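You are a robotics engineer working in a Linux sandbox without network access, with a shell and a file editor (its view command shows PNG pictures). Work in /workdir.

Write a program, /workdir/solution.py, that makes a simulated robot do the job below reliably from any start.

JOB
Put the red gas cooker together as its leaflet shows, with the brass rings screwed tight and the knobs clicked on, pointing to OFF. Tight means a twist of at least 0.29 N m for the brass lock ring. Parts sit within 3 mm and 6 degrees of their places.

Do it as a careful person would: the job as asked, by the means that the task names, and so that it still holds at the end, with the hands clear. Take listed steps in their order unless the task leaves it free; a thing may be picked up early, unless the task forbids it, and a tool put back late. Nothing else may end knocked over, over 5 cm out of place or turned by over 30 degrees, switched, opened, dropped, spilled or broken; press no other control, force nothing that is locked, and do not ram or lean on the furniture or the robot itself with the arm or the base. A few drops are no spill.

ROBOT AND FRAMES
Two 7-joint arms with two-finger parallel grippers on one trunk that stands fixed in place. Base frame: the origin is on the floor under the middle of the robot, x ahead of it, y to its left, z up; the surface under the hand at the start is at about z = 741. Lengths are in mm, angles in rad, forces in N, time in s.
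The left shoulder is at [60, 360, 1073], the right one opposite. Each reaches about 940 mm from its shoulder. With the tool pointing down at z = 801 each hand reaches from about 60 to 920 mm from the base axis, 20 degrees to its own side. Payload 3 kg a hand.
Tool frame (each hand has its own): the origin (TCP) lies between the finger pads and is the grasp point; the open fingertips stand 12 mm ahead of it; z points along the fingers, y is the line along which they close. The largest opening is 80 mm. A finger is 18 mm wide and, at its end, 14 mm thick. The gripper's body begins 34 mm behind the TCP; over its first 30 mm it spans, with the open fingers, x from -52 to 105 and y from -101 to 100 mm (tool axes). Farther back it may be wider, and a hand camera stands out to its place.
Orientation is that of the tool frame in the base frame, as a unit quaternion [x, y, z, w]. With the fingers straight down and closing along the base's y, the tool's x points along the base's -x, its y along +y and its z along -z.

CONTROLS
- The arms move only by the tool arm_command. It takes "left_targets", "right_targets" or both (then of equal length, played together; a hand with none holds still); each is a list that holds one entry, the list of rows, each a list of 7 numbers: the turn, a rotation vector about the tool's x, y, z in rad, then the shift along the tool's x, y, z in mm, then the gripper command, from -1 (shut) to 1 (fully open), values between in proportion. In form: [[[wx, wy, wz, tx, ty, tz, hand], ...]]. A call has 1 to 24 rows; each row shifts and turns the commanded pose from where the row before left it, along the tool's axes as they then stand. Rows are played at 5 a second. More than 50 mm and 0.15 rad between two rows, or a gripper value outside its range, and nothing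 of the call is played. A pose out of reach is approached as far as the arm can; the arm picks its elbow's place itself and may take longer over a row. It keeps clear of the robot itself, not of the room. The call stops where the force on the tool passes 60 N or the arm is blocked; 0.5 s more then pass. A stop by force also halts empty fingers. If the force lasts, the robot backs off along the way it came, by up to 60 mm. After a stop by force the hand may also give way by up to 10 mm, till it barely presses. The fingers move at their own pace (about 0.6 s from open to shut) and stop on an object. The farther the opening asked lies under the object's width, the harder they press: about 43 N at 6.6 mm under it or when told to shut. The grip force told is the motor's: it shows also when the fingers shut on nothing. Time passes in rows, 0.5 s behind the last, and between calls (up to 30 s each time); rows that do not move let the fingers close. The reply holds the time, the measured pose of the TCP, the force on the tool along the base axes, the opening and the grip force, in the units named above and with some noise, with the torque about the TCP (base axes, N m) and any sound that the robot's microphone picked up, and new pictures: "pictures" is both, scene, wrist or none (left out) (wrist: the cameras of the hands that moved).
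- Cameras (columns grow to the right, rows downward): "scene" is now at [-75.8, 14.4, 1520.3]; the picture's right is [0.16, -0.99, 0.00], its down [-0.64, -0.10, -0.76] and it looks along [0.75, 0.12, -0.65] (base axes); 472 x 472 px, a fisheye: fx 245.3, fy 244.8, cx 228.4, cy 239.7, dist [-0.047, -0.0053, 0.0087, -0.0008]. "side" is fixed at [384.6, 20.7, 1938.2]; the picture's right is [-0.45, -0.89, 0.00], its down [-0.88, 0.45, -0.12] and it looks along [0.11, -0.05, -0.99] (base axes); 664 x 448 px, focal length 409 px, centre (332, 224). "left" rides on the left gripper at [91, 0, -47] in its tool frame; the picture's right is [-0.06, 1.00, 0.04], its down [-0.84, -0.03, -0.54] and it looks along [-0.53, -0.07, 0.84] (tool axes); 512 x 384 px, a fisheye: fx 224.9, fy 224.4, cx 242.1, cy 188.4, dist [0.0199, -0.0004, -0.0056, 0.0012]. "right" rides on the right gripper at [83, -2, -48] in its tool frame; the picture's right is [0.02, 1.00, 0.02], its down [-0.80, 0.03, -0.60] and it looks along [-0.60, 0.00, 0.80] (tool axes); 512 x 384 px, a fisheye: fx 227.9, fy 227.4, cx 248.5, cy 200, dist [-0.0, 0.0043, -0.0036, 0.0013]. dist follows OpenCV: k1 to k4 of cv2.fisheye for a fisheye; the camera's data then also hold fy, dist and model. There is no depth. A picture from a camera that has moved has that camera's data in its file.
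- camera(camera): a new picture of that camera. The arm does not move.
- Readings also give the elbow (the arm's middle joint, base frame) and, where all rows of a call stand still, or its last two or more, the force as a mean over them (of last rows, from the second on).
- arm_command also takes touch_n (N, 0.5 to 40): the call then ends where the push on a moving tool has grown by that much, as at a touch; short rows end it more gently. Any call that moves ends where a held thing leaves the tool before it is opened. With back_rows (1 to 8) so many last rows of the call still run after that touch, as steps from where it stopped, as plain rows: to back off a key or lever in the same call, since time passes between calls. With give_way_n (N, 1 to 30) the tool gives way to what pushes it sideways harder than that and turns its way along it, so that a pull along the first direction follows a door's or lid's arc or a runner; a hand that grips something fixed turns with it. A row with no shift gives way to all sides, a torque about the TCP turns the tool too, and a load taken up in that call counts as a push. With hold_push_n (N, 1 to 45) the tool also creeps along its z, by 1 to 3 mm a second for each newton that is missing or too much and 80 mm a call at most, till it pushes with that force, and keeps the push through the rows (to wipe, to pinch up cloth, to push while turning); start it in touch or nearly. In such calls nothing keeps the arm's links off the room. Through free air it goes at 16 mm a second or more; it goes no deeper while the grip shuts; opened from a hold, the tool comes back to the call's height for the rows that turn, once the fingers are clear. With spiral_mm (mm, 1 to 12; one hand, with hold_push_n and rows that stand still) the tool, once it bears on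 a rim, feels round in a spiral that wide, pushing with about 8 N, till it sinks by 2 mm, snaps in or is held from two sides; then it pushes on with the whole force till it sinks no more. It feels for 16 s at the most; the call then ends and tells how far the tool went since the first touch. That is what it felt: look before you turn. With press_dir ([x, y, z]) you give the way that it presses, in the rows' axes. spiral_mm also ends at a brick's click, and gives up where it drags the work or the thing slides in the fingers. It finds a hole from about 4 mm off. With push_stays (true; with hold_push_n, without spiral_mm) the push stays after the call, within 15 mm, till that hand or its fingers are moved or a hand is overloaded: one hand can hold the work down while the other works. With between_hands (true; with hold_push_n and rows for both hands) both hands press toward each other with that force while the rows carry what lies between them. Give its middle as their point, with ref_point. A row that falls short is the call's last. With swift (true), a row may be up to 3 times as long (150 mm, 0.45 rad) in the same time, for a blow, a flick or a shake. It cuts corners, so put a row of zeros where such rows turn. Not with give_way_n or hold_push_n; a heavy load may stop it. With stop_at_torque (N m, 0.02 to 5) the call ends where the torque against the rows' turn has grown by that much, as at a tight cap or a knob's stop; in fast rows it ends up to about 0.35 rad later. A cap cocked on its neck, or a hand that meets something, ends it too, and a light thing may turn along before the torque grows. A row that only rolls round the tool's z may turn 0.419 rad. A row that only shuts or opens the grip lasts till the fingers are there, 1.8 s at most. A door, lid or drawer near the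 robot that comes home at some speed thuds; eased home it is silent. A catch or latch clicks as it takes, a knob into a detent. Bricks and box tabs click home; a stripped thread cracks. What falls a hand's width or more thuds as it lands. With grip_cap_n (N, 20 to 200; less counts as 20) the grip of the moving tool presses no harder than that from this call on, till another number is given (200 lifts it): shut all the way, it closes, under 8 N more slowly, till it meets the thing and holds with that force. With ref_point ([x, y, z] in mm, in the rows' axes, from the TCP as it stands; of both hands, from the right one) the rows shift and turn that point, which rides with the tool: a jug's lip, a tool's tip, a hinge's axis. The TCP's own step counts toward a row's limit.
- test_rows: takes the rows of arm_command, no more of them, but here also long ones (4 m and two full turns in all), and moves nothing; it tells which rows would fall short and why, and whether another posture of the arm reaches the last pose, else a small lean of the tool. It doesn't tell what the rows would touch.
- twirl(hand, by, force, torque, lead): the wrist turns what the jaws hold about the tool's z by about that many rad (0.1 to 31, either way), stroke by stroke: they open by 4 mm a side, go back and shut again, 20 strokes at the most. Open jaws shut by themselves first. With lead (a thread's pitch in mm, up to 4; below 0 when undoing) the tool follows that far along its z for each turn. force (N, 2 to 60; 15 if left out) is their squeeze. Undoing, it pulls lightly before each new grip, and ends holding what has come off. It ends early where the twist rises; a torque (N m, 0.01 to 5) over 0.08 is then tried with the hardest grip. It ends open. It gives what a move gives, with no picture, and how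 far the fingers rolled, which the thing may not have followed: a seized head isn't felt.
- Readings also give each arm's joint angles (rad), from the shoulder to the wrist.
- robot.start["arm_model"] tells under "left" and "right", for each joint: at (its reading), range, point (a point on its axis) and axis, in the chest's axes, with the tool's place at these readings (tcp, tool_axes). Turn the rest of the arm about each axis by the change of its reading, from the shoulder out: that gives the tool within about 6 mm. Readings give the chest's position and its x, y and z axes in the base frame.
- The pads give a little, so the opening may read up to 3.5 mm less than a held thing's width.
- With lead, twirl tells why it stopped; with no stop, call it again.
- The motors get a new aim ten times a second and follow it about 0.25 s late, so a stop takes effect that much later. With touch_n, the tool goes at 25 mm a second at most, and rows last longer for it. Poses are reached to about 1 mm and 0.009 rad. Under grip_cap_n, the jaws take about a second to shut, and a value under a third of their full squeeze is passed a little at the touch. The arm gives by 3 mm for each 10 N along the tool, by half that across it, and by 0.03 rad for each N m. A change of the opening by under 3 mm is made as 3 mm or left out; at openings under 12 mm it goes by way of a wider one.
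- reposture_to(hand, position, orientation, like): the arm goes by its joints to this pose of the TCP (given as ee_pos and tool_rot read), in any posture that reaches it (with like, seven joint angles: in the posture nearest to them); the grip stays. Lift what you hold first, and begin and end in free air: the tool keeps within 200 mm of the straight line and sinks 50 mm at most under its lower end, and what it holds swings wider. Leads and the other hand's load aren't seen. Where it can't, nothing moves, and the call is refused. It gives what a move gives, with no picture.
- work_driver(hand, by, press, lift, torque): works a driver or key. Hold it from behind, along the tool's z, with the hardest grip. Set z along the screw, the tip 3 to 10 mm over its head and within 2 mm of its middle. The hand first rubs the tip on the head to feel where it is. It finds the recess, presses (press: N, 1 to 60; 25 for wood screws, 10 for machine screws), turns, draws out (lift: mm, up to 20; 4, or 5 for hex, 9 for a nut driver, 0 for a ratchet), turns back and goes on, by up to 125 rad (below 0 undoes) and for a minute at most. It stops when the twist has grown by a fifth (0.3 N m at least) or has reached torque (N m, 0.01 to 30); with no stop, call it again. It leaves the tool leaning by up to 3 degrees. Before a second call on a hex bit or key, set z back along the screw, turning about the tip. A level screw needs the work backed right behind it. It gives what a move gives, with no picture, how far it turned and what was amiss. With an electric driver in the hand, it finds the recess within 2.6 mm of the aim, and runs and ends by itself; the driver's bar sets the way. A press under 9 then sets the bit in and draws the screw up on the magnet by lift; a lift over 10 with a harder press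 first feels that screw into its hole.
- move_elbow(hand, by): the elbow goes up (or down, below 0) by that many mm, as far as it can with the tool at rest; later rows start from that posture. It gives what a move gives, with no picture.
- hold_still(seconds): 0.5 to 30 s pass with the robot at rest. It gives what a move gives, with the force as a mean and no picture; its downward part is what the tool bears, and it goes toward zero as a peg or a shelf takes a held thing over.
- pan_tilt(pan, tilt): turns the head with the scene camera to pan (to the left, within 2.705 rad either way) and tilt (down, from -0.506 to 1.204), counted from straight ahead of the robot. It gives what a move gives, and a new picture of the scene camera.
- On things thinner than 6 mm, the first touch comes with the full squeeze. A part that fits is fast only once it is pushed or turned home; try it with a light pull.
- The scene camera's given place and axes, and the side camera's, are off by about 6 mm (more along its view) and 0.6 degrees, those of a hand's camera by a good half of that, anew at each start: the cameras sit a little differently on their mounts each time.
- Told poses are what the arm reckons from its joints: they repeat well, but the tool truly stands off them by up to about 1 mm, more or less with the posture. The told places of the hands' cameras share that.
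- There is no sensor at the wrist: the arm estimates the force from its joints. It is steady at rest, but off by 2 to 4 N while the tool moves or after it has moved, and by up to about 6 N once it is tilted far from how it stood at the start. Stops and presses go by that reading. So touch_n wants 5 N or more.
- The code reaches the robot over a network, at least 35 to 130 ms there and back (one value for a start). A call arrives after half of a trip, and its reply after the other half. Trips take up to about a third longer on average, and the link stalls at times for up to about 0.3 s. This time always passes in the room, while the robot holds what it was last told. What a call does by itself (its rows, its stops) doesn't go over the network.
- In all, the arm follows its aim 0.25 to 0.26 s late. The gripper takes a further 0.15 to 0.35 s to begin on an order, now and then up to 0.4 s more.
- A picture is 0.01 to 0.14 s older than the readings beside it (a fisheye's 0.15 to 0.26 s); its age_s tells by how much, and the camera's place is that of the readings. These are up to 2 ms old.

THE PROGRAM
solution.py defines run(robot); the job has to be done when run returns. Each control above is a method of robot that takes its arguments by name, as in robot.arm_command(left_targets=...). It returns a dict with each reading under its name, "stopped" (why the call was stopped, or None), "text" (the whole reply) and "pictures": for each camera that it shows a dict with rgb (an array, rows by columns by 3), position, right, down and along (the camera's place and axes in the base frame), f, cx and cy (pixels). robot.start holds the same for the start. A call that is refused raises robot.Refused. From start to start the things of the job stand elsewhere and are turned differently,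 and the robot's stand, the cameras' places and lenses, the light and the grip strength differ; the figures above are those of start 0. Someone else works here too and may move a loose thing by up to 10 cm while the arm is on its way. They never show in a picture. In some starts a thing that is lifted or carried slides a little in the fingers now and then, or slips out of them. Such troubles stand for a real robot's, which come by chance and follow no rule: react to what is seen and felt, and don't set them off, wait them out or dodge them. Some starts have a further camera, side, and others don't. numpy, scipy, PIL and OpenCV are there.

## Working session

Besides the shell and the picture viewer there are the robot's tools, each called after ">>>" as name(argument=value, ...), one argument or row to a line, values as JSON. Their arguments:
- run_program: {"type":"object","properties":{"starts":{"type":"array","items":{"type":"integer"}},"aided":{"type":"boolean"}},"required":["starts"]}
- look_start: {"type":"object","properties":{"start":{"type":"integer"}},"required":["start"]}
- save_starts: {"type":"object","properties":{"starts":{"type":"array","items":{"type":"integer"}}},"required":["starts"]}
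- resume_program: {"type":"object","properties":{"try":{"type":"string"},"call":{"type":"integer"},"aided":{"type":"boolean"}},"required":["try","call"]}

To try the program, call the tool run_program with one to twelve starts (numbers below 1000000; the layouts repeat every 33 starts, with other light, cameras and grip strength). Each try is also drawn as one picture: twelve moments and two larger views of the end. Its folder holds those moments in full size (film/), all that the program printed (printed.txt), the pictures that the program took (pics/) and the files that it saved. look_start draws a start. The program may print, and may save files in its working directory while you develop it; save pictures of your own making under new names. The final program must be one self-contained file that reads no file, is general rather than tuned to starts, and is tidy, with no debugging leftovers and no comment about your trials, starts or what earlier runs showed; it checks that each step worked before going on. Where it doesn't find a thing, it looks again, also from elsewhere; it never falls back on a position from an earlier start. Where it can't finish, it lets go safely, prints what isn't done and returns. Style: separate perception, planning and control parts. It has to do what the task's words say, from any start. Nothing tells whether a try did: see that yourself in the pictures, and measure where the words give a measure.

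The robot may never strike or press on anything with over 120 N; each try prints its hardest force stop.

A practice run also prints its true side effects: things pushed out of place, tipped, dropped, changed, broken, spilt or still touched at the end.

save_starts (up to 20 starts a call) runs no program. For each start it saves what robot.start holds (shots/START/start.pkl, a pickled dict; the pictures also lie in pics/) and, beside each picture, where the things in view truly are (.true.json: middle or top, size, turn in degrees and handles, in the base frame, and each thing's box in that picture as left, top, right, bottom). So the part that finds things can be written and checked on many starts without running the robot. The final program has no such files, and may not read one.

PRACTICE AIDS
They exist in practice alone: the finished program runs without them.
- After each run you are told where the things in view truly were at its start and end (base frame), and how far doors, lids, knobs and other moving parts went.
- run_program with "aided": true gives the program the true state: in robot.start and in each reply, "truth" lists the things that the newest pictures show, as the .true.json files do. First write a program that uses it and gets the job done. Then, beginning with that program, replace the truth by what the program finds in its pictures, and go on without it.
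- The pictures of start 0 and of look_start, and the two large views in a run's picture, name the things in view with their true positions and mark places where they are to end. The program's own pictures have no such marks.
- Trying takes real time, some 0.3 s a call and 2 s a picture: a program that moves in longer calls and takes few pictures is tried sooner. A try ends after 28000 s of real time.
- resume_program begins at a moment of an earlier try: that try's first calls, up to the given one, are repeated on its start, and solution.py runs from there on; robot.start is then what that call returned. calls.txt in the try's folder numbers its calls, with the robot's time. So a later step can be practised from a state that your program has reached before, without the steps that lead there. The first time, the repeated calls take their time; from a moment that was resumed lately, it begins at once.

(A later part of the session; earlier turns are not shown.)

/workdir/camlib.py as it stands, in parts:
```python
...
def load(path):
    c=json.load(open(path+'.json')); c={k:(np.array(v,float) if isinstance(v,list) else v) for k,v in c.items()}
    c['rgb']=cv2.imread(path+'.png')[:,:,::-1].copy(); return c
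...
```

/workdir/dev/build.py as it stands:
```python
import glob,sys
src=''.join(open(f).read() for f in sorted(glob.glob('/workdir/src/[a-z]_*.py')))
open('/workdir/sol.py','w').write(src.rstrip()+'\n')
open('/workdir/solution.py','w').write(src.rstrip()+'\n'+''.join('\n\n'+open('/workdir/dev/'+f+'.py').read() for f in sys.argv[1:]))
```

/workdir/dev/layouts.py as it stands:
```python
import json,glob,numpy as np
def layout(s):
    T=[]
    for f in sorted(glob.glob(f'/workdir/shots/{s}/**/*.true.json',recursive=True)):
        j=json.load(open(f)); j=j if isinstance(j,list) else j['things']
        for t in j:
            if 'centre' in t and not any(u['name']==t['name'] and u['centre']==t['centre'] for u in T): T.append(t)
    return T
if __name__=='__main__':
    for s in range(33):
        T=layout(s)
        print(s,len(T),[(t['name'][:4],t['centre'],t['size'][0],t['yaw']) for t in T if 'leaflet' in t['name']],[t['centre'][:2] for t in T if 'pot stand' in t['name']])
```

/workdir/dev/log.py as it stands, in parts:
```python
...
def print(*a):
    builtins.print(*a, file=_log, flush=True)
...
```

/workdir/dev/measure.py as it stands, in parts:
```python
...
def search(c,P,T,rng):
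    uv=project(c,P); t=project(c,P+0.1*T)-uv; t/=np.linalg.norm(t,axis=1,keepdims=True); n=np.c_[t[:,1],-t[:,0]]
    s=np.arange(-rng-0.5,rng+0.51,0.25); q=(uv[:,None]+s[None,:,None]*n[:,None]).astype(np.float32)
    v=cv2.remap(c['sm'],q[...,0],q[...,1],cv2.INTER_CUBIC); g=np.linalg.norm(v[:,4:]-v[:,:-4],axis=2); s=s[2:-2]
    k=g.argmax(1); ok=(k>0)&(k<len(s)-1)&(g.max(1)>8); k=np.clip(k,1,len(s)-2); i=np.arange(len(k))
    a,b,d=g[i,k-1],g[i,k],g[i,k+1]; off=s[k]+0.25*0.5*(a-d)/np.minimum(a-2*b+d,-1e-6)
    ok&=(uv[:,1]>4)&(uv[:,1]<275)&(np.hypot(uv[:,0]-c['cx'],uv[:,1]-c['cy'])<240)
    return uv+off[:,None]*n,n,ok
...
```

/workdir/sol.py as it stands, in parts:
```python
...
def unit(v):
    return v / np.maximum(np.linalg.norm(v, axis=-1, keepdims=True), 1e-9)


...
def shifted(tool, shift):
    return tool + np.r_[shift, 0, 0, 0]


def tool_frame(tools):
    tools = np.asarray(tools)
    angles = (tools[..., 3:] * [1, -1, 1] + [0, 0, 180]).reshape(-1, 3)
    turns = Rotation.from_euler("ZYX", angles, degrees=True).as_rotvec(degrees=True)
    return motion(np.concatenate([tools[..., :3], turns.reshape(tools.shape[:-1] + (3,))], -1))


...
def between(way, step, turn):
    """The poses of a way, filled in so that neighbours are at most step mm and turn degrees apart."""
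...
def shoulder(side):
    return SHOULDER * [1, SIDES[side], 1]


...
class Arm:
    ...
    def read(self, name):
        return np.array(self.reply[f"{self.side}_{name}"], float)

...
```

```bash
cd /workdir && ls runs/023_start51 | head -30; sed -n 1,140p runs/023_start51/log.txt | cut -c1-200
```

```text
calls.txt
film
film.png
log.txt
pics
printed.txt
s001.pkl
s002.pkl
s003.pkl
s004.pkl
s005.pkl
s006.pkl
s007.pkl
s008.pkl
s009.pkl
s010.pkl
s011.pkl
s012.pkl
s013.pkl
s014.pkl
s015.pkl
s016.pkl
s017.pkl
s018.pkl
s019.pkl
s020.pkl
s021.pkl
s022.pkl
s023.pkl
s024.pkl
   2.2 l to [430.0 480.0 1060.0 180.0 0.0 0.0] e [-0.8 -0.3 0.0 -0.1 0.1 0.0] F [-1.3 1.4 -0.7] Tz 0.01 w 80.0/80  q[-0.1 -0.5 -0.2 2.6 -0.1 1.0 -0.2] 
   4.6 r to [430.0 -480.0 1060.0 -180.0 0.0 0.0] e [-0.3 0.1 0.2 0.0 -0.0 -0.1] F [0.5 1.4 -1.5] Tz 0.09 w 80.0/80  q[-0.1 -0.5 -0.2 2.6 -0.1 1.0 -0.2] 
   6.1 l to [470.0 400.0 1030.0 180.0 0.0 0.0] e [1.2 -0.1 0.2 0.1 -0.2 -0.1] F [-1.4 2.3 0.2] Tz 0.08 w 80.0/80  q[0.0 -0.4 -0.1 2.6 -0.0 0.9 -0.1] 
   shot 1
   8.8 l to [470.0 100.0 1030.0 180.0 0.0 0.0] e [0.4 0.0 0.3 0.1 -0.2 0.0] F [0.2 0.6 1.1] Tz -0.03 w 80.0/80  q[0.3 -0.1 0.3 2.3 0.1 0.9 0.5] 
   shot 2
   11.2 l to [720.0 120.0 1030.0 170.0 0.0 0.0] e [-0.1 0.4 -1.7 0.0 0.6 0.0] F [-1.7 0.6 -0.4] Tz 0.04 w 80.0/80  q[0.2 0.5 0.2 1.4 -0.1 1.2 0.2] 
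   shot 3
   13.7 l to [760.0 380.0 1030.0 180.0 0.0 0.0] e [-0.6 -0.2 0.7 0.0 -0.0 0.0] F [0.8 0.8 1.5] Tz 0.09 w 80.0/80  q[-0.1 0.5 0.1 1.5 -0.0 1.2 -0.0] 
   shot 4
   16.6 l to [430.0 480.0 1060.0 180.0 0.0 0.0] e [0.0 -0.9 -1.3 0.0 -0.5 0.0] F [-0.1 1.1 -0.4] Tz -0.01 w 80.0/80  q[-0.2 -0.5 -0.1 2.6 -0.0 1.0 -0.3] 
   18.2 r to [470.0 -400.0 1030.0 -180.0 0.0 0.0] e [0.0 0.2 -0.4 0.0 -0.0 0.0] F [-0.9 1.3 -1.2] Tz 0.03 w 80.0/80  q[0.0 -0.4 -0.1 2.6 -0.1 0.9 -0.1] 
   shot 5
   20.9 r to [470.0 -100.0 1030.0 -180.0 0.0 0.0] e [0.1 0.2 -0.8 0.0 -0.0 0.0] F [-0.7 -0.1 -1.0] Tz -0.04 w 80.0/80  q[0.3 -0.1 0.3 2.3 0.0 0.9 0.5] 
   shot 6
   23.3 r to [720.0 -120.0 1030.0 -170.0 0.0 0.0] e [0.4 -0.5 -1.1 -0.1 0.4 0.1] F [0.5 0.5 -0.6] Tz -0.02 w 80.0/80  q[0.2 0.5 0.2 1.4 -0.1 1.2 0.2] 
   shot 7
   25.8 r to [760.0 -380.0 1030.0 -180.0 0.0 0.0] e [-0.1 -0.2 0.7 0.3 -0.3 -0.1] F [0.3 1.4 -1.3] Tz -0.02 w 80.0/80  q[-0.1 0.5 0.1 1.5 -0.0 1.2 -0.0] 
   shot 8
   29.7 r to [792.1 -104.5 947.0 -160.8 0.0 0.0] e [1.3 0.2 -0.5 -0.2 0.0 0.2] F [-0.6 0.8 -1.4] Tz -0.06 w 80.0/80  q[0.2 0.9 0.2 1.0 -0.1 1.2 0.1] 
   shot 9
   33.1 r to [792.1 -104.5 947.0 -70.8 0.0 0.0] e [0.5 0.0 0.0 -0.0 -0.1 0.1] F [-1.1 0.6 -1.4] Tz -0.15 w 80.0/80  q[0.1 0.9 0.4 1.0 -0.3 1.2 -1.4] 
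   shot 10
   36.2 r to [744.9 -121.0 932.0 4.2 30.0 0.0] e [-0.6 -0.2 -0.8 0.1 0.1 0.1] F [-1.1 0.9 -1.2] Tz -0.13 w 80.0/80  q[-0.1 0.6 0.4 1.8 -0.9 0.4 -2.2] 
   shot 11
   41.8 r to [745.8 -180.9 844.3 -150.0 0.0 0.0] e [-0.4 -0.0 1.2 0.1 0.4 0.2] F [-1.2 1.5 -0.4] Tz -0.02 w 0.0/0  q[0.2 0.8 0.1 1.5 -0.1 0.9 -0.2] 
   44.8 r to [745.8 -180.9 774.3 -150.0 0.0 0.0] e [-0.4 0.1 44.0 -0.2 0.2 -0.1] F [-1.0 0.5 -0.4] Tz 0.06 w 0.0/0 {'touch_n': 8}  stopped in row 12 (right hand): the force on the tool changed by as m
   46.4 r to [745.8 -180.9 949.3 -150.0 0.0 0.0] e [-0.7 -0.6 -0.2 -0.2 0.0 0.0] F [0.7 1.2 -0.8] Tz -0.01 w 0.0/0  q[0.1 0.6 0.1 1.5 -0.1 1.0 -0.2] 
   49.6 r to [430.0 -480.0 1060.0 -180.0 0.0 0.0] e [0.6 -1.4 -2.4 0.3 -0.1 -0.5] F [-0.6 1.3 -1.9] Tz -0.02 w 0.0/0  q[-0.2 -0.5 -0.1 2.6 -0.1 1.0 -0.3] 
   53.6 l to [738.3 3.5 956.0 152.3 0.0 0.0] e [-1.1 0.1 -1.4 0.1 0.2 0.1] F [-1.0 2.1 -0.3] Tz 0.09 w 80.0/80  q[0.3 0.9 0.3 1.1 -0.2 1.2 0.1] 
   shot 12
   57.0 l to [738.3 3.5 956.0 62.3 0.0 0.0] e [1.6 -0.2 0.6 -0.4 -0.2 -0.1] F [0.1 0.1 -0.3] Tz 0.01 w 80.0/80  q[0.2 0.9 0.5 1.1 -0.4 1.2 -1.4] 
   shot 13
   60.1 l to [756.0 -5.8 941.0 -12.7 30.0 0.0] e [-0.8 0.1 -0.1 0.2 -0.2 0.2] F [-1.0 0.7 -1.8] Tz -0.06 w 80.0/80  q[0.0 0.8 0.5 1.5 -0.9 0.6 -2.3] 
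   shot 14
  STOCK missing [] size 1.056 [833.0 -68.3 805.9 0.0 0.0 -6.5]
   81.2 l to [430.0 480.0 1060.0 180.0 0.0 0.0] e [0.2 0.5 -2.3 0.0 -0.0 0.1] F [-1.2 -0.6 0.6] Tz 0.04 w 80.0/80  q[-0.4 -0.5 0.1 2.6 0.1 1.0 -0.4] 
PICK drip bowl right [595.6 -292.8 764.3 -190.0 0.0 40.0] [780.1 -158.0 824.1 -96.5 0.0 40.0] 1.1 t 81.2
   84.7 r to [594.8 -297.5 820.0 -190.0 -0.0 14.0] e [0.4 -0.7 -0.6 -0.2 -0.1 0.3] F [-1.3 1.0 -1.0] Tz -0.07 w 49.9/50  q[0.0 0.4 0.1 2.2 -0.5 0.7 0.7] 
   shot 15
  PART drip bowl True [0.72] [-0.0 0.3 1.2 -0.0 -0.0 0.0] 0.0 TRUE d[0.4 0.0 -0.3] yaw -57.0 tilt 0
   86.9 r to [594.8 -297.2 783.1 -190.0 -0.0 14.0] e [0.1 -0.4 0.3 -0.2 0.0 -0.2] F [-1.5 1.4 -0.2] Tz 0.1 w 16.8/17   
   88.5 r to [594.8 -297.2 766.2 -190.0 -0.0 14.0] e [-0.4 -0.1 -0.2 0.1 0.0 0.1] F [-0.5 0.7 -1.1] Tz 0.1 w 16.8/17 {'touch_n': 8}  
   89.9 r to [594.8 -297.2 766.2 -190.0 -0.0 14.0] e [-0.2 -0.1 0.3 0.2 0.0 0.4] F [-0.2 0.6 0.0] Tz 0.18 w 7.4/0 {'grip_cap_n': 26}  
   91.8 r to [595.2 -294.8 767.8 -190.0 -0.0 26.0] e [-0.1 -0.2 -0.2 0.2 -0.1 0.4] F [0.7 0.8 -0.2] Tz 0.1 w 5.1/0   
   93.8 r to [595.5 -293.0 785.7 -190.0 -0.0 36.0] e [0.6 -0.3 0.2 0.2 -0.0 -0.1] F [-0.4 1.5 -2.1] Tz 0.06 w 3.5/0   
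   95.1 r to [595.5 -293.0 785.7 -190.0 -0.0 36.0] e [0.6 -0.2 -0.2 0.2 -0.1 0.2] F [-0.6 1.3 -1.7] Tz 0.03 w 3.5/0 {'grip_cap_n': 200}  
   96.6 r to [595.5 -293.0 815.7 -190.0 -0.0 36.0] e [0.1 -0.2 -0.0 0.2 -0.1 0.2] F [0.0 1.0 -2.1] Tz 0.04 w 3.5/0   
   101.0 r to [780.1 -158.0 905.8 -96.5 0.0 40.0] e [0.4 0.1 0.2 -0.2 -0.1 -0.2] F [-0.4 1.8 -1.3] Tz -0.09 w 3.5/0   
   shot 16
  HELD [0.69, 0.69] [-0.1 -1.6 0.7 0.3 -1.3 -1.3] tilt 1.2 TRUE d[-0.2 -0.2 -1.3] yaw 34.0 tilt 1
  COOKER True [0.81] [0.0 -0.2 -0.1 -0.0 -0.0 0.1]
   104.1 r to [780.7 -158.1 870.4 -95.1 0.3 38.7] e [-0.6 -0.3 -0.1 0.1 -0.2 0.3] F [0.1 0.3 -1.0] Tz -0.06 w 3.5/0   
   shot 17
  HELD [0.75] [-0.6 -1.3 1.0 0.4 -1.1 -1.2] tilt 0.3 TRUE d[0.6 0.3 -0.0] yaw 36.0 tilt 0
  COOKER True [0.84] [-0.0 0.3 0.1 -0.0 -0.0 0.0]
   106.0 r to [781.1 -157.9 861.1 -95.2 0.4 38.9] e [0.2 0.1 -0.2 0.2 0.2 0.1] F [-0.4 0.7 -2.4] Tz -0.01 w 3.5/0   
   109.8 r to [781.1 -157.9 822.4 -95.2 0.4 38.9] e [-0.3 -0.2 3.3 -0.3 0.0 -0.0] F [-1.0 -0.4 2.8] Tz -0.05 w 3.5/0 {'touch_n': 8}  
   110.6 r to [780.8 -158.1 830.2 -95.5 0.5 38.9] e [-0.1 -0.4 0.3 0.2 0.1 0.0] F [-0.3 -0.2 -2.1] Tz 0.04 w 3.5/0  q[0.2 0.8 0.0 1.6 -1.4 0.2 0.0] 
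   111.8 r to [780.8 -158.1 830.2 -95.5 0.5 38.9] e [0.0 -0.5 0.4 0.1 0.2 -0.4] F [-0.2 -0.1 -0.9] Tz 0.02 w 12.5/12 {'grip_cap_n': 200}  
   113.5 r to [765.3 -156.4 849.8 -95.5 0.5 38.9] e [0.6 -0.7 0.0 0.1 0.2 -0.4] F [-1.3 0.2 -1.6] Tz 0.09 w 12.5/12   
   115.3 r to [765.9 -157.1 879.8 -95.4 0.6 38.5] e [-0.1 -0.3 0.1 0.0 0.0 0.0] F [-0.9 0.8 0.1] Tz -0.06 w 80.0/80   
   shot 18
  COOKER True [0.69] [0.4 -0.0 -0.3 0.0 -0.0 -0.0]
  SEAT drip bowl right [0.77] [-0.3 -1.1 0.4 0.2 -0.4 0.0] TRUE d[-0.7 -0.9 0.3] yaw 36.0 tilt 0
   120.1 r to [430.0 -480.0 1060.0 -180.0 0.0 0.0] e [-2.5 1.9 -2.0 -0.5 -0.3 -0.2] F [-1.5 1.3 -0.7] Tz -0.14 w 80.0/80  q[-0.2 -0.5 -0.1 2.6 -0.0 1.0 -0.3] 
PICK drip bowl left [686.5 241.8 764.7 210.0 0.0 -40.0] [802.0 31.0 823.9 83.6 0.0 -40.0] 0.83 t 120.1
   123.9 l to [684.2 245.8 820.4 210.0 0.0 -14.0] e [0.6 -0.2 0.8 -0.0 -0.4 -0.0] F [-0.9 0.2 -0.1] Tz 0.07 w 49.9/50  q[-0.1 0.7 0.4 1.7 -0.5 1.0 1.1] 
   shot 19
  PART drip bowl True [0.92] [-1.2 -0.9 0.8 0.0 0.0 0.0] 0.0 TRUE d[1.4 0.2 -0.3] yaw 192.0 tilt 0
   126.1 l to [683.0 245.0 783.1 210.0 -0.0 -14.0] e [0.0 0.6 0.2 0.0 0.1 0.3] F [-0.2 2.6 -0.5] Tz 0.07 w 17.2/17   
   127.8 l to [683.0 245.0 766.2 210.0 -0.0 -14.0] e [-0.2 -0.6 -0.8 0.0 0.0 -0.1] F [-1.3 2.1 -0.8] Tz 0.16 w 17.2/17 {'touch_n': 8}  
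   129.0 l to [683.0 245.0 766.2 210.0 -0.0 -14.0] e [-0.3 0.1 0.7 -0.1 0.2 -0.6] F [1.1 3.0 1.5] Tz 0.09 w 6.6/0 {'grip_cap_n': 26}  
   130.8 l to [684.2 242.9 767.8 210.0 -0.0 -26.0] e [-0.4 2.0 2.2 0.0 0.1 1.2] F [-4.1 8.7 7.8] Tz 0.07 w 4.7/0   
   132.8 l to [685.1 241.3 785.7 210.0 -0.0 -36.0] e [-0.1 4.8 3.6 -0.1 -0.1 3.2] F [-8.3 15.9 11.0] Tz 0.02 w 3.1/0   
   133.7 l to [685.1 241.3 785.7 210.0 -0.0 -36.0] e [-0.1 4.8 3.6 0.0 -0.1 3.2] F [-7.9 15.6 11.1] Tz 0.04 w 3.1/0 {'grip_cap_n': 200}  
   135.1 l to [685.1 241.3 815.7 210.0 -0.0 -36.0] e [-0.4 -0.1 -0.4 0.1 0.1 -0.1] F [-1.2 1.2 -1.0] Tz 0.01 w 3.1/0   
   140.5 l to [802.0 31.0 905.6 83.6 0.0 -40.0] e [0.7 -0.2 -0.3 -0.2 0.1 0.2] F [1.6 -0.1 -5.3] Tz -0.03 w 3.1/0   
   shot 20
  HELD [0.77] [0.2 0.9 0.9 -0.7 -0.5 0.9] tilt 0.7 TRUE d[-1.0 -0.4 -0.8] yaw 68.0 tilt 1
  COOKER True [0.86] [1.5 -2.4 0.1 0.0 -0.0 -0.3]
   142.4 l to [803.7 28.5 869.4 82.3 0.7 -39.5] e [-0.1 -0.3 0.0 0.1 -0.1 0.1] F [1.3 1.5 -1.6] Tz -0.22 w 3.1/0   
   shot 21
  HELD [0.8] [-0.3 1.7 0.6 -0.7 -0.3 1.6] tilt 0.3 TRUE d[-0.3 0.2 -0.1] yaw 67.0 tilt 0
  COOKER True [0.84] [-1.3 0.9 0.1 0.0 -0.0 -0.1]
   144.3 l to [803.1 29.4 860.5 81.5 0.7 -39.7] e [-0.4 0.3 -0.4 0.0 0.1 -0.3] F [-0.6 1.8 -4.1] Tz -0.24 w 3.1/0   
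   148.1 l to [803.1 29.4 821.8 81.5 0.7 -39.7] e [0.1 -0.1 2.6 0.1 -0.1 0.3] F [2.2 3.3 1.6] Tz -0.28 w 3.1/0 {'touch_n': 8}  
   149.0 l to [803.2 29.3 828.9 81.6 0.6 -39.4] e [-0.3 0.2 -0.2 -0.0 0.2 0.2] F [-0.2 0.4 -4.0] Tz -0.08 w 3.1/0  q[0.1 1.0 0.4 1.3 -1.4 0.4 -0.3] 
   150.1 l to [803.2 29.3 828.9 81.6 0.6 -39.4] e [-0.2 0.3 0.0 0.0 0.1 0.1] F [0.8 1.1 -2.8] Tz -0.17 w 13.3/12 {'grip_cap_n': 200}  
   151.7 l to [787.5 31.4 848.2 81.6 0.6 -39.4] e [0.1 0.2 -0.3 0.0 0.1 0.1] F [0.4 1.4 -3.0] Tz -0.09 w 13.3/12   
   153.5 l to [787.6 31.6 877.9 81.6 0.7 -39.3] e [0.0 0.1 0.2 0.0 0.0 0.0] F [0.1 2.1 -3.3] Tz -0.21 w 79.6/80   
   shot 22
  COOKER True [0.61] [0.0 -0.1 -0.3 0.0 -0.0 0.0]
  SEAT drip bowl left [0.72] [-1.4 0.4 0.6 0.1 -0.1 0.0] TRUE d[-0.8 0.0 0.5] yaw 66.0 tilt 0
PICK lock ring left [625.6 186.4 765.6 180.0 38.0 0.0] [865.8 22.0 827.5 -26.9 38.0 0.0] 0.92 t 153.5
   160.0 l to [625.6 186.4 820.6 180.0 38.0 0.0] e [-0.1 0.0 -0.3 -0.1 0.1 0.0] F [-2.9 2.4 0.7] Tz 0.31 w 62.4/62  q[-0.1 0.9 0.5 1.4 -0.2 1.5 0.4] 
   shot 23
  PART lock ring True [0.87] [0.3 -0.4 0.0 -0.0 -0.0 0.0] -0.0 TRUE d[0.1 0.1 0.6] yaw 245.0 tilt 0
   162.2 l to [625.9 185.9 782.2 180.0 38.0 0.0] e [0.8 0.4 -0.0 -0.2 0.1 -0.0] F [-3.2 1.0 3.0] Tz 0.27 w 62.4/62   
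   163.8 l to [625.9 185.9 765.6 180.0 38.0 0.0] e [0.1 -0.1 -0.0 0.4 0.1 -0.0] F [-2.9 2.6 1.7] Tz 0.39 w 62.4/62 {'touch_n': 8}  
   165.3 l to [625.9 185.9 765.6 180.0 38.0 0.0] e [0.1 -0.1 0.1 0.3 0.1 0.1] F [-3.1 2.7 1.9] Tz 0.38 w 47.2/0 {'grip_cap_n': 26}  
   166.6 l to [625.9 185.9 765.6 180.0 38.0 0.0] e [0.1 -0.0 0.1 0.2 0.1 0.0] F [-3.2 2.7 2.2] Tz 0.4 w 46.8/0 {'grip_cap_n': 200}  
   168.0 l to [625.9 185.9 795.6 180.0 38.0 0.0] e [-0.5 0.1 0.6 0.3 0.1 0.1] F [-3.3 2.7 -0.9] Tz 0.32 w 46.8/0   
   175.8 l to [865.8 22.0 906.5 -26.9 38.0 0.0] e [-0.8 -0.2 0.3 -0.0 0.1 -0.1] F [1.3 1.8 -4.9] Tz -0.21 w 46.4/0   
   shot 24
  HELD [0.84] [0.4 -0.1 0.6 0.0 0.0 -0.0] tilt 0.1 TRUE d[0.7 -0.4 -0.2] yaw 40.0 tilt 0
  COOKER True [0.76] [0.0 0.5 -0.1 0.0 0.0 0.1]
   177.8 l to [865.4 22.8 869.9 -26.8 38.0 -0.0] e [0.0 -0.8 -0.5 -0.1 0.2 -0.1] F [-0.6 2.1 -3.5] Tz -0.12 w 46.4/0   
   shot 25
  HELD [0.91] [0.5 0.1 0.3 0.0 0.7 -0.0] tilt 0.5 TRUE d[0.1 -0.8 0.5] yaw 40.0 tilt 0
  COOKER True [0.69] [0.1 0.0 0.1 0.0 0.0 0.0]
   179.6 l to [865.1 22.7 861.2 -26.7 38.7 -0.0] e [0.2 0.8 0.6 0.1 -0.1 0.3] F [-0.8 -0.1 -5.2] Tz 0.01 w 46.4/0   
   183.1 l to [865.1 22.7 825.2 -26.7 38.7 -0.0] e [0.0 -0.1 8.1 -0.4 -0.0 0.2] F [1.0 0.0 -2.3] Tz -0.11 w 46.4/0 {'touch_n': 8}  stopped in row 14 (left hand): the force on the tool changed by as mu
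   184.1 l to [865.1 22.6 833.3 -27.1 38.6 0.2] e [0.0 -0.1 0.0 0.0 0.0 0.0] F [0.6 -0.3 -2.0] Tz -0.09 w 57.7/57 {'grip_cap_n': 200}  
   185.7 l to [865.1 22.6 858.3 -27.1 38.6 0.2] e [0.1 0.2 0.2 0.0 0.0 0.0] F [-0.5 1.0 -3.5] Tz -0.17 w 57.7/57   
   187.6 l to [865.2 22.8 888.5 -27.1 38.6 0.2] e [-0.1 0.1 0.1 0.0 0.0 0.0] F [0.6 0.4 -4.3] Tz -0.15 w 79.6/80   
   190.9 l to [865.8 22.5 872.5 10.0 38.0 0.0] e [-0.7 -0.1 -0.8 0.1 0.1 0.0] F [-0.1 0.3 -4.2] Tz -0.03 w 61.6/62  q[0.2 1.2 0.5 0.9 -1.2 0.7 -1.9] 
   shot 26
  COOKER True [0.78] [-0.3 -0.1 0.1 0.0 -0.0 -0.1]
   192.6 l to [865.6 22.4 849.7 9.9 38.0 0.0] e [0.5 -0.3 -0.3 0.1 0.1 -0.0] F [0.5 -1.4 -4.0] Tz 0.03 w 61.6/62   
   194.0 l to [865.6 22.4 833.7 9.9 38.0 0.0] e [-0.2 0.6 0.5 0.1 0.1 0.0] F [0.3 1.3 -1.2] Tz -0.09 w 61.6/62 {'touch_n': 8}  
   195.0 l to [865.6 22.4 833.7 9.9 38.0 0.0] e [-0.2 0.5 0.6 0.1 0.1 0.0] F [0.3 1.3 -1.2] Tz -0.09 w 61.6/62  q[0.2 1.3 0.4 0.8 -1.2 0.7 -1.9] 
   196.8 l to [865.4 22.9 834.3 10.1 38.1 0.0] e [0.0 -0.6 0.7 0.1 -0.5 -0.2] F [1.9 0.3 0.8] Tz -0.01 w 47.2/0 {'grip_cap_n': 40}  
   198.0 l to [865.4 22.9 827.3 10.1 38.1 0.0] e [0.0 -0.6 7.7 0.0 -0.4 -0.1] F [-2.0 2.6 9.2] Tz -0.03 w 47.2/0   
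   199.8 l to [865.4 22.9 827.0 -34.9 38.1 0.0] e [0.0 -0.4 7.8 0.2 -0.1 -0.3] F [-4.1 1.5 9.0] Tz -0.16 w 47.2/0 {'stop_at_torque': 0.36}  
   200.6 l to [865.4 22.9 834.0 -34.9 38.1 0.0] e [0.0 -0.4 0.8 0.1 -0.1 -0.4] F [-1.0 1.6 -1.2] Tz -0.19 w 47.2/0  q[-0.1 1.4 0.9 1.0 -1.1 0.5 -3.0] 
   201.7 l to [865.4 22.9 834.0 -34.9 38.1 0.0] e [0.0 -0.4 0.6 0.1 -0.1 -0.4] F [-0.7 1.8 -1.8] Tz -0.18 w 56.9/57 {'grip_cap_n': 200}  
   203.8 l to [865.6 22.4 833.5 9.9 38.0 0.0] e [0.0 -0.7 1.0 0.0 0.0 -0.6] F [-2.3 2.0 -2.9] Tz -0.2 w 56.9/57  q[0.2 1.3 0.4 0.8 -1.2 0.7 -1.9] 
   205.6 l to [865.6 21.7 834.5 9.9 38.0 -0.6] e [0.3 0.6 0.1 0.0 -0.6 0.2] F [1.1 2.2 -2.3] Tz -0.1 w 45.6/0 {'grip_cap_n': 40}  
   206.8 l to [865.6 21.7 827.5 9.9 38.0 -0.6] e [0.3 0.6 7.1 0.0 -0.6 0.2] F [-3.0 4.8 7.9] Tz -0.12 w 45.6/0   
   208.6 l to [865.6 21.7 827.2 -35.1 38.0 -0.6] e [0.3 0.6 7.0 0.2 -0.5 0.2] F [-0.5 2.1 7.3] Tz -0.22 w 45.6/0 {'stop_at_torque': 0.36}  
   209.5 l to [865.6 21.7 834.2 -35.1 38.0 -0.6] e [0.3 0.6 0.0 0.2 -0.5 0.2] F [0.7 1.7 -0.4] Tz -0.2 w 45.6/0  q[-0.1 1.4 0.8 0.9 -1.0 0.5 -3.0] 
   210.5 l to [865.6 21.7 834.2 -35.1 38.0 -0.6] e [0.1 0.5 -0.1 0.2 -0.5 0.2] F [-0.1 1.5 -2.1] Tz -0.16 w 57.3/57 {'grip_cap_n': 200}  
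   212.5 l to [865.6 22.4 833.2 9.9 38.0 0.0] e [0.2 -0.0 1.0 -0.1 -0.1 0.3] F [0.5 0.9 -2.3] Tz -0.12 w 57.3/57  q[0.2 1.3 0.5 0.8 -1.2 0.7 -1.9] 
   214.2 l to [865.8 22.4 834.2 9.9 37.9 0.3] e [0.0 0.2 -1.6 -0.0 -0.1 0.0] F [1.0 2.3 -2.5] Tz -0.22 w 47.2/0 {'grip_cap_n': 40}  
   215.4 l to [865.8 22.4 827.2 9.9 37.9 0.3] e [0.0 0.1 5.4 0.0 0.0 0.0] F [-2.3 4.8 4.8] Tz -0.22 w 47.2/0   
   217.3 l to [865.8 22.4 827.0 -35.1 37.9 0.3] e [0.0 0.1 5.4 0.5 -0.1 0.1] F [-2.4 1.1 4.4] Tz -0.3 w 47.2/0 {'stop_at_torque': 0.36}  
   218.8 l to [865.8 22.4 834.0 -35.1 37.9 0.3] e [0.1 0.1 -1.6 0.4 -0.2 0.1] F [0.5 1.8 -2.7] Tz -0.3 w 47.2/0  q[-0.1 1.4 0.8 1.0 -1.0 0.4 -3.0] 
   220.8 l to [865.8 22.4 834.0 -35.1 37.9 0.3] e [0.2 0.3 -0.7 -0.1 -0.1 0.0] F [0.4 0.8 -2.3] Tz -0.07 w 56.9/57 {'grip_cap_n': 200}  
   222.9 l to [865.6 22.4 833.0 9.9 38.0 0.0] e [0.2 0.4 0.1 0.2 -0.2 -0.1] F [-0.4 2.1 -2.5] Tz -0.18 w 56.9/57  q[0.2 1.3 0.4 0.8 -1.2 0.7 -1.9] 
```

```bash
cd /workdir && grep -n -m1 -B12 "fell short" runs/024_start45/log.txt | cut -c1-330; echo; grep -n -m1 -B4 "fell short" runs/024_start55/log.txt | cut -c1-330; echo;  grep -n -m1 -B4 "fell short" runs/024_start50/log.txt | cut -c1-330; echo; tail -12 runs/024_start53/log.txt | cut -c1-330; grep -h UNREACH runs/02[34]_*/log.txt | cut -c1-400 | head -5; grep -c UNREACH runs/02[34]_*/log.txt | tr '\n' ' '
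```

```text
47-   96.6 r to [584.0 -390.8 786.4 -40.0 -0.0 36.0] e [0.2 0.2 -0.2 -0.3 0.1 0.3] F [-0.1 0.2 -1.6] Tz -0.17 w 2.7/0 {'grip_cap_n': 200}  
48-   97.9 r to [584.0 -390.8 816.4 -40.0 -0.0 36.0] e [-0.0 -0.1 -0.5 -0.3 0.1 0.3] F [-0.3 0.2 -0.2] Tz -0.23 w 2.7/0   
49-   103.2 r to [732.7 -128.2 914.5 -96.3 -0.1 40.0] e [-0.5 0.9 -0.7 0.2 -0.1 -0.0] F [0.2 -0.3 -0.8] Tz -0.21 w 32.8/32   
50-   104.4 r to [732.7 -128.2 914.5 -96.3 -0.1 40.0] e [-0.5 0.9 -0.6 0.2 -0.1 -0.0] F [0.3 -0.3 -0.8] Tz -0.21 w 0.0/0 {'grip_cap_n': 200}  
51-DROP drip bowl [732.7 -128.2 914.5 -96.3 -0.1 40.0]
52-TROUBLE dropped drip bowl
53-Trouble: dropped drip bowl.
54-   105.2 r to [732.7 -128.2 914.5 -96.3 -0.1 40.0] e [-0.5 0.9 -0.7 0.2 -0.1 -0.0] F [0.3 -0.2 -0.8] Tz -0.21 w 0.0/0  q[0.5 0.8 0.1 1.3 2.2 -0.6 -3.4] 
55-   106.3 r to [732.7 -128.2 914.5 -96.3 -0.1 40.0] e [-0.5 0.9 -0.7 0.2 -0.1 -0.0] F [0.2 -0.3 -0.8] Tz -0.21 w 12.0/12 {'grip_cap_n': 200}  
56-   108.1 r to [732.7 -128.2 964.5 -96.3 -0.1 40.0] e [-2.2 -0.6 -16.5 0.2 -0.1 0.6] F [0.3 0.4 -1.6] Tz -0.08 w 12.0/12   
57-   109.0 r to [430.0 -480.0 1060.0 -180.0 0.0 0.0] e [286.6 336.3 -108.9 80.7 -0.9 39.2] F [-0.2 -1.3 -0.2] Tz 0.09 w 12.0/12  q[0.6 0.7 -0.2 1.3 2.6 -0.6 -3.6] 
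58-   109.9 r to [430.0 -480.0 1060.0 -180.0 0.0 0.0] e [272.8 319.8 -105.1 77.7 -1.2 38.1] F [0.0 -0.8 -1.1] Tz -0.05 w 12.0/12  q[0.6 0.7 -0.2 1.4 2.7 -0.6 -3.7] 
59:TROUBLE the right arm fell short of a pose

426-  COOKER True [0.91] [-0.5 0.2 0.1 0.0 0.0 0.0]
427-  OFFSET [2.6 0.3 0.0]
428-   655.0 l to [825.8 165.6 859.0 -6.0 23.1 0.0] e [0.6 0.5 5.3 0.2 0.3 0.1] F [0.6 2.1 11.9] Tz -0.08 w 54.0/0   
429-   656.3 l to [825.8 165.6 859.0 -6.0 23.1 0.0] e [0.8 0.4 5.2 -0.1 0.1 0.1] F [-1.0 4.4 18.7] Tz -0.11 w 54.0/0   
430:TROUBLE the left arm fell short of a pose

320-   541.1 r to [769.7 -239.2 826.6 -185.2 -0.1 0.8] e [0.3 1.9 -2.1 0.3 0.8 2.4] F [-2.1 -5.7 20.6] Tz 0.22 w 45.4/0  q[-0.1 0.9 0.4 1.4 -0.4 0.9 0.5] 
321-   543.0 r to [769.7 -239.2 826.6 -185.2 -0.1 0.8] e [0.3 2.7 -0.8 0.2 0.8 2.7] F [-2.0 1.4 2.7] Tz 0.07 w 55.0/56 {'grip_cap_n': 200}  
322-   547.6 r to [768.8 -238.1 822.7 -35.3 0.0 -0.0] e [0.9 1.3 5.3 -0.5 0.3 0.6] F [-9.3 -11.5 33.7] Tz -0.02 w 54.7/56  q[-0.4 1.0 0.8 1.4 -0.8 1.0 -2.0] 
323-   548.5 r to [768.8 -238.1 822.7 -35.3 0.0 -0.0] e [0.7 0.6 5.0 0.0 0.5 1.0] F [-8.8 -11.6 41.4] Tz -0.08 w 54.7/56  q[-0.4 1.0 0.8 1.4 -0.8 1.0 -2.0] 
324:TROUBLE the right arm fell short of a pose

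Trouble: no hand can take the knob.
   1066.7 r to [761.8 -380.4 1580.6 -179.7 0.1 -0.2] e [-6.7 0.2 -325.7 -0.0 -0.6 0.1] F [2.1 -0.2 -1.4] Tz -0.15 w 79.8/80  q[-0.1 0.8 0.1 0.4 -0.1 1.9 -0.0] 
   1067.4 r to [761.8 -380.4 1580.6 -179.7 0.1 -0.2] e [-6.7 0.2 -325.7 -0.1 -0.6 0.1] F [2.2 -0.2 -1.3] Tz -0.15 w 79.8/80 {'grip_cap_n': 200}  
   1068.2 r to [761.8 -380.4 1630.6 -179.7 0.1 -0.2] e [-7.0 0.3 -374.4 -0.0 -0.7 0.1] F [0.6 -1.2 -2.7] Tz -0.18 w 79.8/80   
TROUBLE no hand can take the knob
Trouble: no hand can take the knob.
   1079.2 r to [761.8 -380.4 1630.6 -179.7 0.1 -0.2] e [-7.0 0.1 -374.2 -0.0 -0.7 0.1] F [0.6 -1.3 -2.7] Tz -0.17 w 79.8/80  q[-0.1 0.8 0.1 0.4 -0.1 1.9 -0.0] 
   1080.0 r to [761.8 -380.4 1630.6 -179.7 0.1 -0.2] e [-7.0 0.1 -374.2 -0.0 -0.7 0.1] F [0.6 -1.2 -2.7] Tz -0.17 w 79.8/80 {'grip_cap_n': 200}  
   1080.8 r to [761.8 -380.4 1680.6 -179.7 0.1 -0.2] e [-8.2 1.2 -422.4 -0.0 -0.7 0.2] F [2.1 -0.4 -3.5] Tz -0.13 w 79.8/80   
   1085.4 r to [430.0 -480.0 1060.0 -180.0 0.0 0.0] e [41.2 11.5 -348.5 -0.0 -0.8 -0.2] F [1.1 0.4 -2.5] Tz -0.13 w 79.8/80  q[-0.3 0.6 0.0 2.5 0.1 0.0 -0.3] stopped in row 19 (right hand): the force on the tool passed its limit at 260 N (the readings are from after the stop); the commanded pose is now the measured o
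TROUBLE the right arm was stopped: stopped in row 19 (right hand): the force on the tool passed its limit at 260 N (the readings are from after the stop); the commanded pose is now the measured one
Not done: knob (left), knob (right), pot stand (left), pot stand (right)
runs/023_start35/log.txt:0 runs/023_start36/log.txt:0 runs/023_start37/log.txt:0 runs/023_start40/log.txt:0 runs/023_start51/log.txt:0 runs/024_start45/log.txt:0 runs/024_start46/log.txt:0 runs/024_start47/log.txt:0 runs/024_start48/log.txt:0 runs/024_start49/log.txt:0 runs/024_start50/log.txt:0 runs/024_start52/log.txt:0 runs/024_start53/log.txt:0 runs/024_start54/log.txt:0 runs/024_start55/log.txt:0 
```

```bash
cd /workdir && python - <<'E'
import pickle,glob,json
s=pickle.load(open(sorted(glob.glob('shots/*/start.pkl'))[0],'rb'))
print(s.keys())
m=s['arm_model']
print(m.keys())
for side in ('left','right'):
    print(side, json.dumps(m[side])[:1800])
E
cat dev/t_plan.py dev/plan_all.sh
```

```text
dict_keys(['stopped', 'text', 'clock', 'left_ee_pos', 'left_tool_rot', 'left_ft_force', 'left_torque', 'left_grip_width', 'left_gripper_force', 'left_joint angles', 'left_elbow', 'right_ee_pos', 'right_tool_rot', 'right_ft_force', 'right_torque', 'right_grip_width', 'right_gripper_force', 'right_joint angles', 'right_elbow', 'chest position', 'chest axes', 'head pan, tilt', 'pictures', 'arm_model'])
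dict_keys(['left', 'right'])
left {"at": [0.14975, 0.22916, 0.08046, 1.83225, -0.02042, 1.0821, 0.23859], "range": [[-2.86234, 2.86234], [-1.72788, 1.72788], [-2.86234, 2.86234], [0.10472, 3.03687], [-2.86234, 2.86234], [-0.57596, 3.12414], [-3.64774, 2.07694]], "point": [[60.0, 360.0, 0.0], [60.0, 360.0, 0.0], [131.0, 349.3, 307.7], [209.2, 330.8, 289.1], [576.6, 243.5, 181.2], [576.6, 243.5, 181.2], [662.0, 222.7, 74.1]], "axis": [[0.0, 0.0, -1.0], [0.1492, 0.9888, 0.0], [-0.2246, 0.0339, -0.9739], [0.2261, 0.9739, -0.0183], [-0.8575, 0.2079, 0.4705], [0.2355, 0.9719, -0.0002], [0.0012, -0.0001, 1.0]], "slides": [false, false, false, false, false, false, false], "tcp": [661.9, 222.7, -25.9], "tool_axes": [[-1.0, -0.0008, 0.0012], [-0.0008, 1.0, 0.0001], [-0.0012, 0.0001, -1.0]]}
right {"at": [0.10228, -0.43424, 0.10559, 2.42322, 0.048, 1.15192, 0.17802], "range": [[-2.86234, 2.86234], [-1.72788, 1.72788], [-2.86234, 2.86234], [0.10472, 3.03687], [-2.86234, 2.86234], [-0.57596, 3.12414], [-3.64774, 2.07694]], "point": [[60.0, -360.0, 0.0], [60.0, -360.0, 0.0], [-72.2, -373.6, 286.7], [0.9, -357.3, 321.2], [378.3, -285.2, 239.9], [378.3, -285.2, 239.9], [464.9, -269.7, 132.8]], "axis": [[0.0, 0.0, 1.0], [-0.1021, 0.9948, 0.0], [-0.4185, -0.0429, 0.9072], [-0.1966, 0.9795, -0.0443], [0.8987, 0.162, -0.4076], [-0.1776, 0.9841, -0.0005], [-0.0008, -0.0006, -1.0]], "slides": [false, false, false, false, false, false, false], "tcp": [464.8, -269.7, 32.8], "tool_axes": [[-1.0, -0.0005, 0.0008], [-0.0005, 1.0, -0.0006], [-0.0008, -0.0006, -1.0]]}
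from data import *
from layouts import layout
def scene_of(s):
    T=layout(s); t=[t for t in T if t['name']=='gas cooker'][0]; k=t['size'][0]/380
    F=S.upright(t['centre'],t['yaw']+90)@S.upright([0,10*k,13.2*k]); sc=S.Scene(F,k,{})
    sc.leaflet=(F@S.upright([125*k,0,-56*k]),k)
    for kind in dict.fromkeys(kk for kk,_ in S.PLACES):
        for t in T:
            if t['name'].endswith(kind.name): sc.parts.append(S.Part(kind,S.upright([*t['centre'][:2],sc.table],t['yaw']+(90 if kind is S.KNOB else 45))))
    return sc
if __name__=='__main__':
  for s in map(int,sys.argv[1:]):
    sc=scene_of(s); P=S.Planner(sc); out=[]; t0=time.time()
    for step in [x for st in S.STEPS for x in (st,st)]:
        p,side=P.first_move([(k,h) for k,h in step if not any(q.kind is k and q.side==h for q in sc.parts)]); kind=p.kind
        seat=sc.seat(kind,side); T=P.transfers(p,seat); tag=''
        if not T: T=P.relays(p,seat); tag='RELAY'
        t=T[0] if T else None
        out.append(f"{kind.family[:2]}{tag}:"+(f"{t.side[0]}{t.grip.tool[4]:.0f}/{t.pick[3]:.0f}>{t.place[3]:.0f}/{t.cost:.1f}" if t else 'NONE'))
        p.frame,p.state,p.side=seat,'fitted',side
        if kind is S.RING:
            st=P.strokes(p); out.append(f"[{st[0].side[0]}{st[0].pick[4]:.0f},{st[0].pick[3]-st[0].place[3]:.0f}]" if st else '[NONE]')
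    print(s,' '.join(out),round(time.time()-t0))
cd /workdir; python dev/build.py; cd dev; (python t_plan.py $(seq 0 16) > /tmp/a.txt & python t_plan.py $(seq 17 32) > /tmp/b.txt; wait); cat /tmp/a.txt /tmp/b.txt | python -c "
import sys,re
for l in sys.stdin:
    w=l.split(); o=' '.join(x for x in w[1:-1] if 'RELAY' in x or ('[' in x and ',150' not in x) or '[' not in x and float(x.split('/')[-1])>1.1)
    if o: print(w[0],o,w[-1])
"
```

```bash
cd /workdir/dev && cat > /tmp/w.py <<'E'
import sys; sys.path.insert(0,'/workdir/dev')
from data import *
import re
def sb(side,tools):
    along = S.tool_frame(tools)[..., :3, 2]
    flange = tools[..., :3] - S.HAND_LENGTH * along
    outward = S.unit((flange - S.shoulder(side)) * [1, 1, 0])
    forward = (outward * along).sum(-1)
    wrist = flange - S.shoulder(side) - S.WRIST_OFFSET * S.unit(outward - forward[..., None] * along)
    reach = np.linalg.norm(wrist, axis=-1)
    at_wrist = np.arccos(np.clip((reach ** 2 + S.FOREARM ** 2 - S.UPPER_ARM ** 2) / (2 * reach * S.FOREARM), -1, 1))
    bend = 78 - np.degrees(at_wrist - np.arcsin(wrist[..., 2] / reach) + np.arctan2(forward, -along[..., 2]))
    return np.degrees(np.arcsin(np.cross(outward, along)[..., 2])),bend
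for f in sorted(glob.glob('/workdir/runs/02[0-4]_*/log.txt')):
    L=open(f).read().splitlines()
    for i,l in enumerate(L):
        if l.startswith('PICK'):
            a,b=[np.array(x.split(),float) for x in re.findall(r'\[([^]]*)\]',l)[:2]]; side='left' if ' left ' in l else 'right'
            W=S.between([S.shifted(a,60*S.UP),S.shifted(b,60*S.UP)],40,8); s,be=sb(side,W); d=np.hypot(s,be.clip(0))
            if d.min()<16:
                qs=[]
                for x in L[i+1:]:
                    if x.startswith(('PICK','TROUBLE')): break
                    m=re.search(r'q\[([^]]*)\]',x)
                    if m: qs.append(' '.join(m.group(1).split()[4:6]))
                print(f.split('/')[-2],l[5:14],'d%.0f'%d.min(),[(int(s[j]),int(be[j])) for j in (0,d.argmin(),-1)],qs[:2])
E
python /tmp/w.py
```

```text
021_start35 drip bowl d16 [(-7, 82), (-15, 0), (-15, 0)] ['0.1 1.0', '-0.3 0.9']
021_start35 drip bowl d15 [(-7, 81), (-15, -1), (-15, -1)] ['-0.2 0.9', '-1.6 0.4']
021_start35 lock ring d12 [(14, 3), (9, 7), (5, 14)] ['0.1 1.0', '-1.3 0.4']
021_start36 drip bowl d0 [(-11, 89), (0, 0), (0, 0)] ['-0.1 1.0', '-0.3 1.0']
021_start36 lock ring d16 [(9, 13), (8, 13), (2, 34)] ['0.0 1.0', '-0.7 0.3']
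021_start37 drip bowl d14 [(-23, 68), (-14, -6), (-14, -6)] ['0.1 1.0', '-0.4 0.8']
021_start37 drip bowl d10 [(2, 82), (10, 0), (10, 0)] ['-0.0 1.0', '-0.4 0.9']
021_start39 drip bowl d1 [(-11, 0), (0, -10), (19, -5)] ['-0.7 0.7', '-1.3 -0.1']
021_start40 drip bowl d9 [(-22, -5), (-9, -4), (-9, -4)] ['-1.1 0.7', '-1.7 0.1']
021_start51 drip bowl d16 [(-32, 51), (-15, 2), (-15, 2)] ['0.1 1.0', '-0.5 0.7']
021_start51 drip bowl d15 [(23, 80), (12, 9), (12, 9)] ['-0.1 1.0', '-0.5 1.0']
021_start51 lock ring d14 [(-8, 88), (2, 14), (-3, 16)] ['-0.2 1.5', '-1.2 0.7']
023_start35 lock ring d15 [(14, 3), (13, 5), (11, 16)] ['-1.3 0.4', '-0.2 1.2']
023_start35 large fla d8 [(2, 7), (2, 7), (8, 30)] ['-0.8 0.2', '-0.1 1.0']
023_start36 drip bowl d16 [(-11, 94), (-15, 0), (-15, 0)] ['-0.4 1.0', '-1.5 0.4']
023_start36 lock ring d13 [(12, 4), (12, 4), (9, 32)] ['-1.1 0.3', '-0.6 1.0']
023_start36 lock ring d16 [(9, 13), (8, 13), (2, 34)] ['-0.8 0.3']
023_start36 lock ring d11 [(2, 11), (2, 11), (2, 34)] ['-0.8 0.3', '0.0 0.9']
023_start36 large fla d14 [(11, 8), (11, 8), (8, 23)] ['-1.0 0.3', '-0.0 1.0']
023_start36 small fla d11 [(-1, 11), (-1, 11), (0, 35)] ['-0.8 0.3', '0.0 1.0']
023_start37 drip bowl d12 [(2, 86), (11, 4), (11, 4)] ['-0.4 0.9', '-1.6 0.5']
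023_start37 large fla d7 [(1, 6), (1, 6), (5, 33)] ['-0.9 0.3', '-0.0 1.0']
023_start40 drip bowl d1 [(20, 2), (0, -13), (-9, -8)] ['-0.4 0.7', '-0.1 -0.2']
023_start40 lock ring d16 [(-13, 7), (-13, 7), (-8, 28)] ['0.0 0.1', '0.2 1.1']
023_start51 drip bowl d14 [(25, 83), (13, 5), (13, 5)] ['-0.5 1.0', '-1.4 0.4']
023_start51 lock ring d14 [(-8, 88), (2, 14), (-2, 16)] ['-0.2 1.5', '-1.2 0.7']
023_start51 large fla d8 [(19, -3), (6, 4), (-2, 18)] ['-1.5 0.4']
023_start51 large fla d8 [(19, -3), (6, 4), (-2, 18)] ['-1.5 0.4', '0.1 1.0']
023_start51 small fla d11 [(0, 11), (0, 11), (-4, 32)] ['-0.8 0.3', '-0.0 1.0']
023_start51 large bur d10 [(12, -1), (7, 6), (-2, 33)] ['-1.4 0.3', '0.1 1.0']
024_start45 drip bowl d2 [(36, -5), (2, -21), (-19, -4)] ['0.6 0.3']
024_start46 drip bowl d0 [(-36, 6), (0, -9), (14, 4)] ['-0.3 0.5']
024_start46 drip bowl d15 [(22, -10), (15, 1), (14, 4)] ['-0.9 0.6', '-1.1 0.3']
024_start47 drip bowl d3 [(-3, -5), (-3, -5), (-15, -8)] ['-0.6 0.7']
024_start47 drip bowl d16 [(-17, 78), (-15, -8), (-15, -8)] ['0.1 0.8']
024_start47 drip bowl d16 [(-17, 79), (-15, -8), (-15, -8)] ['-0.0 0.8', '-1.4 0.0']
024_start47 lock ring d13 [(9, 8), (9, 8), (5, 23)] ['-1.5 0.7']
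024_start47 small bur d14 [(-10, 9), (-10, 9), (-7, 28)] ['-1.1 0.4']
024_start48 drip bowl d1 [(25, 5), (-1, -9), (-17, -1)] ['-1.0 0.9', '-1.7 0.5']
024_start48 lock ring d15 [(13, 8), (11, 10), (0, 33)] ['-0.9 0.3', '-0.1 1.1']
024_start48 small fla d2 [(-3, -7), (-2, 0), (0, 35)] ['-0.2 -0.1']
024_start48 large fla d12 [(11, 1), (11, 1), (7, 25)] ['-0.5 0.0']
024_start48 small bur d10 [(4, 8), (4, 8), (0, 36)] ['-0.6 0.2']
024_start49 drip bowl d14 [(-13, 85), (-14, -10), (-14, -10)] ['0.1 0.9', '-1.7 -0.0']
024_start49 large fla d13 [(12, 5), (11, 6), (5, 28)] ['-1.3 0.5']
024_start49 small bur d15 [(-14, 3), (-14, 3), (-10, 29)] ['-1.2 0.4', '0.0 1.0']
024_start50 drip bowl d13 [(-17, 75), (-13, -13), (-13, -13)] ['-0.3 0.8']
024_start50 drip bowl d0 [(15, 0), (0, -13), (-13, -13)] ['-0.8 0.9']
024_start50 small fla d13 [(-11, 5), (-11, 5), (-6, 22)] ['-1.5 0.7']
024_start50 small bur d14 [(-19, 0), (-11, 8), (-9, 11)] ['-1.4 0.4']
024_start50 large bur d12 [(-9, 8), (-9, 8), (-7, 32)] ['-1.1 0.4']
024_start52 drip bowl d0 [(-16, -2), (0, -12), (4, -11)] ['-0.0 0.6', '0.4 -0.3']
024_start52 drip bowl d14 [(29, -8), (13, 0), (13, 0)] ['-0.7 0.5', '-1.4 0.2']
024_start52 lock ring d11 [(9, 5), (9, 5), (2, 23)] ['-1.1 0.3']
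024_start52 lock ring d11 [(9, 5), (9, 5), (2, 23)] ['-1.2 0.4']
024_start52 lock ring d7 [(2, 6), (2, 6), (2, 24)] ['-1.4 0.5', '-0.5 1.1']
024_start52 small fla d14 [(12, 7), (12, 7), (2, 36)] ['-1.4 0.5']
024_start53 drip bowl d15 [(5, 79), (15, 2), (15, 2)] ['-0.4 0.8']
024_start53 drip bowl d15 [(7, 86), (15, 2), (15, 2)] ['-0.6 1.0']
024_start53 drip bowl d15 [(7, 86), (15, 2), (15, 2)] ['0.7 1.0']
024_start53 drip bowl d15 [(1, 85), (15, 2), (15, 2)] ['0.1 0.8', '-1.4 0.3']
024_start53 lock ring d13 [(-2, 13), (-2, 13), (0, 44)] ['-1.4 0.7', '-0.9 1.3']
024_start54 drip bowl d16 [(-33, -7), (-15, -4), (-15, -4)] ['-0.5 0.3', '-0.9 -0.1']
024_start54 small bur d16 [(-16, 6), (-12, 9), (-5, 31)] ['-1.5 0.8']
024_start55 drip bowl d2 [(-13, 89), (-1, -9), (-1, -9)] ['-0.1 0.9', '0.9 -0.2']
024_start55 large fla d11 [(10, 5), (10, 5), (11, 33)] ['-0.5 0.1']
024_start55 small bur d16 [(-10, 11), (-10, 11), (0, 35)] ['-1.3 0.6', '0.3 1.1']
024_start55 large bur d13 [(7, 10), (7, 10), (3, 29)] ['-0.7 0.3']
024_start55 large bur d16 [(12, 10), (12, 10), (3, 29)] ['-0.9 0.3']
024_start55 large bur d16 [(12, 10), (12, 10), (3, 29)] ['-0.9 0.3']
024_start55 large bur d16 [(12, 10), (12, 10), (3, 29)] ['-1.0 0.4']
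024_start55 large bur d16 [(12, 10), (12, 10), (3, 29)] ['-1.1 0.4']
024_start55 large bur d16 [(12, 10), (12, 10), (3, 29)] ['-1.1 0.4']
024_start55 large bur d16 [(12, 10), (12, 10), (3, 29)] ['-1.1 0.4']
024_start55 large bur d16 [(12, 10), (12, 10), (3, 29)] ['-1.1 0.4']
024_start55 large bur d16 [(12, 10), (12, 10), (3, 29)] ['-1.1 0.4']
024_start55 large bur d16 [(12, 10), (12, 10), (3, 29)] ['-1.1 0.4']
024_start55 large bur d16 [(12, 10), (12, 10), (3, 29)] ['-1.1 0.4']
024_start55 large bur d16 [(12, 10), (12, 10), (3, 29)] ['-1.1 0.4']
024_start55 large bur d16 [(12, 10), (12, 10), (3, 29)] ['-1.1 0.4']
```

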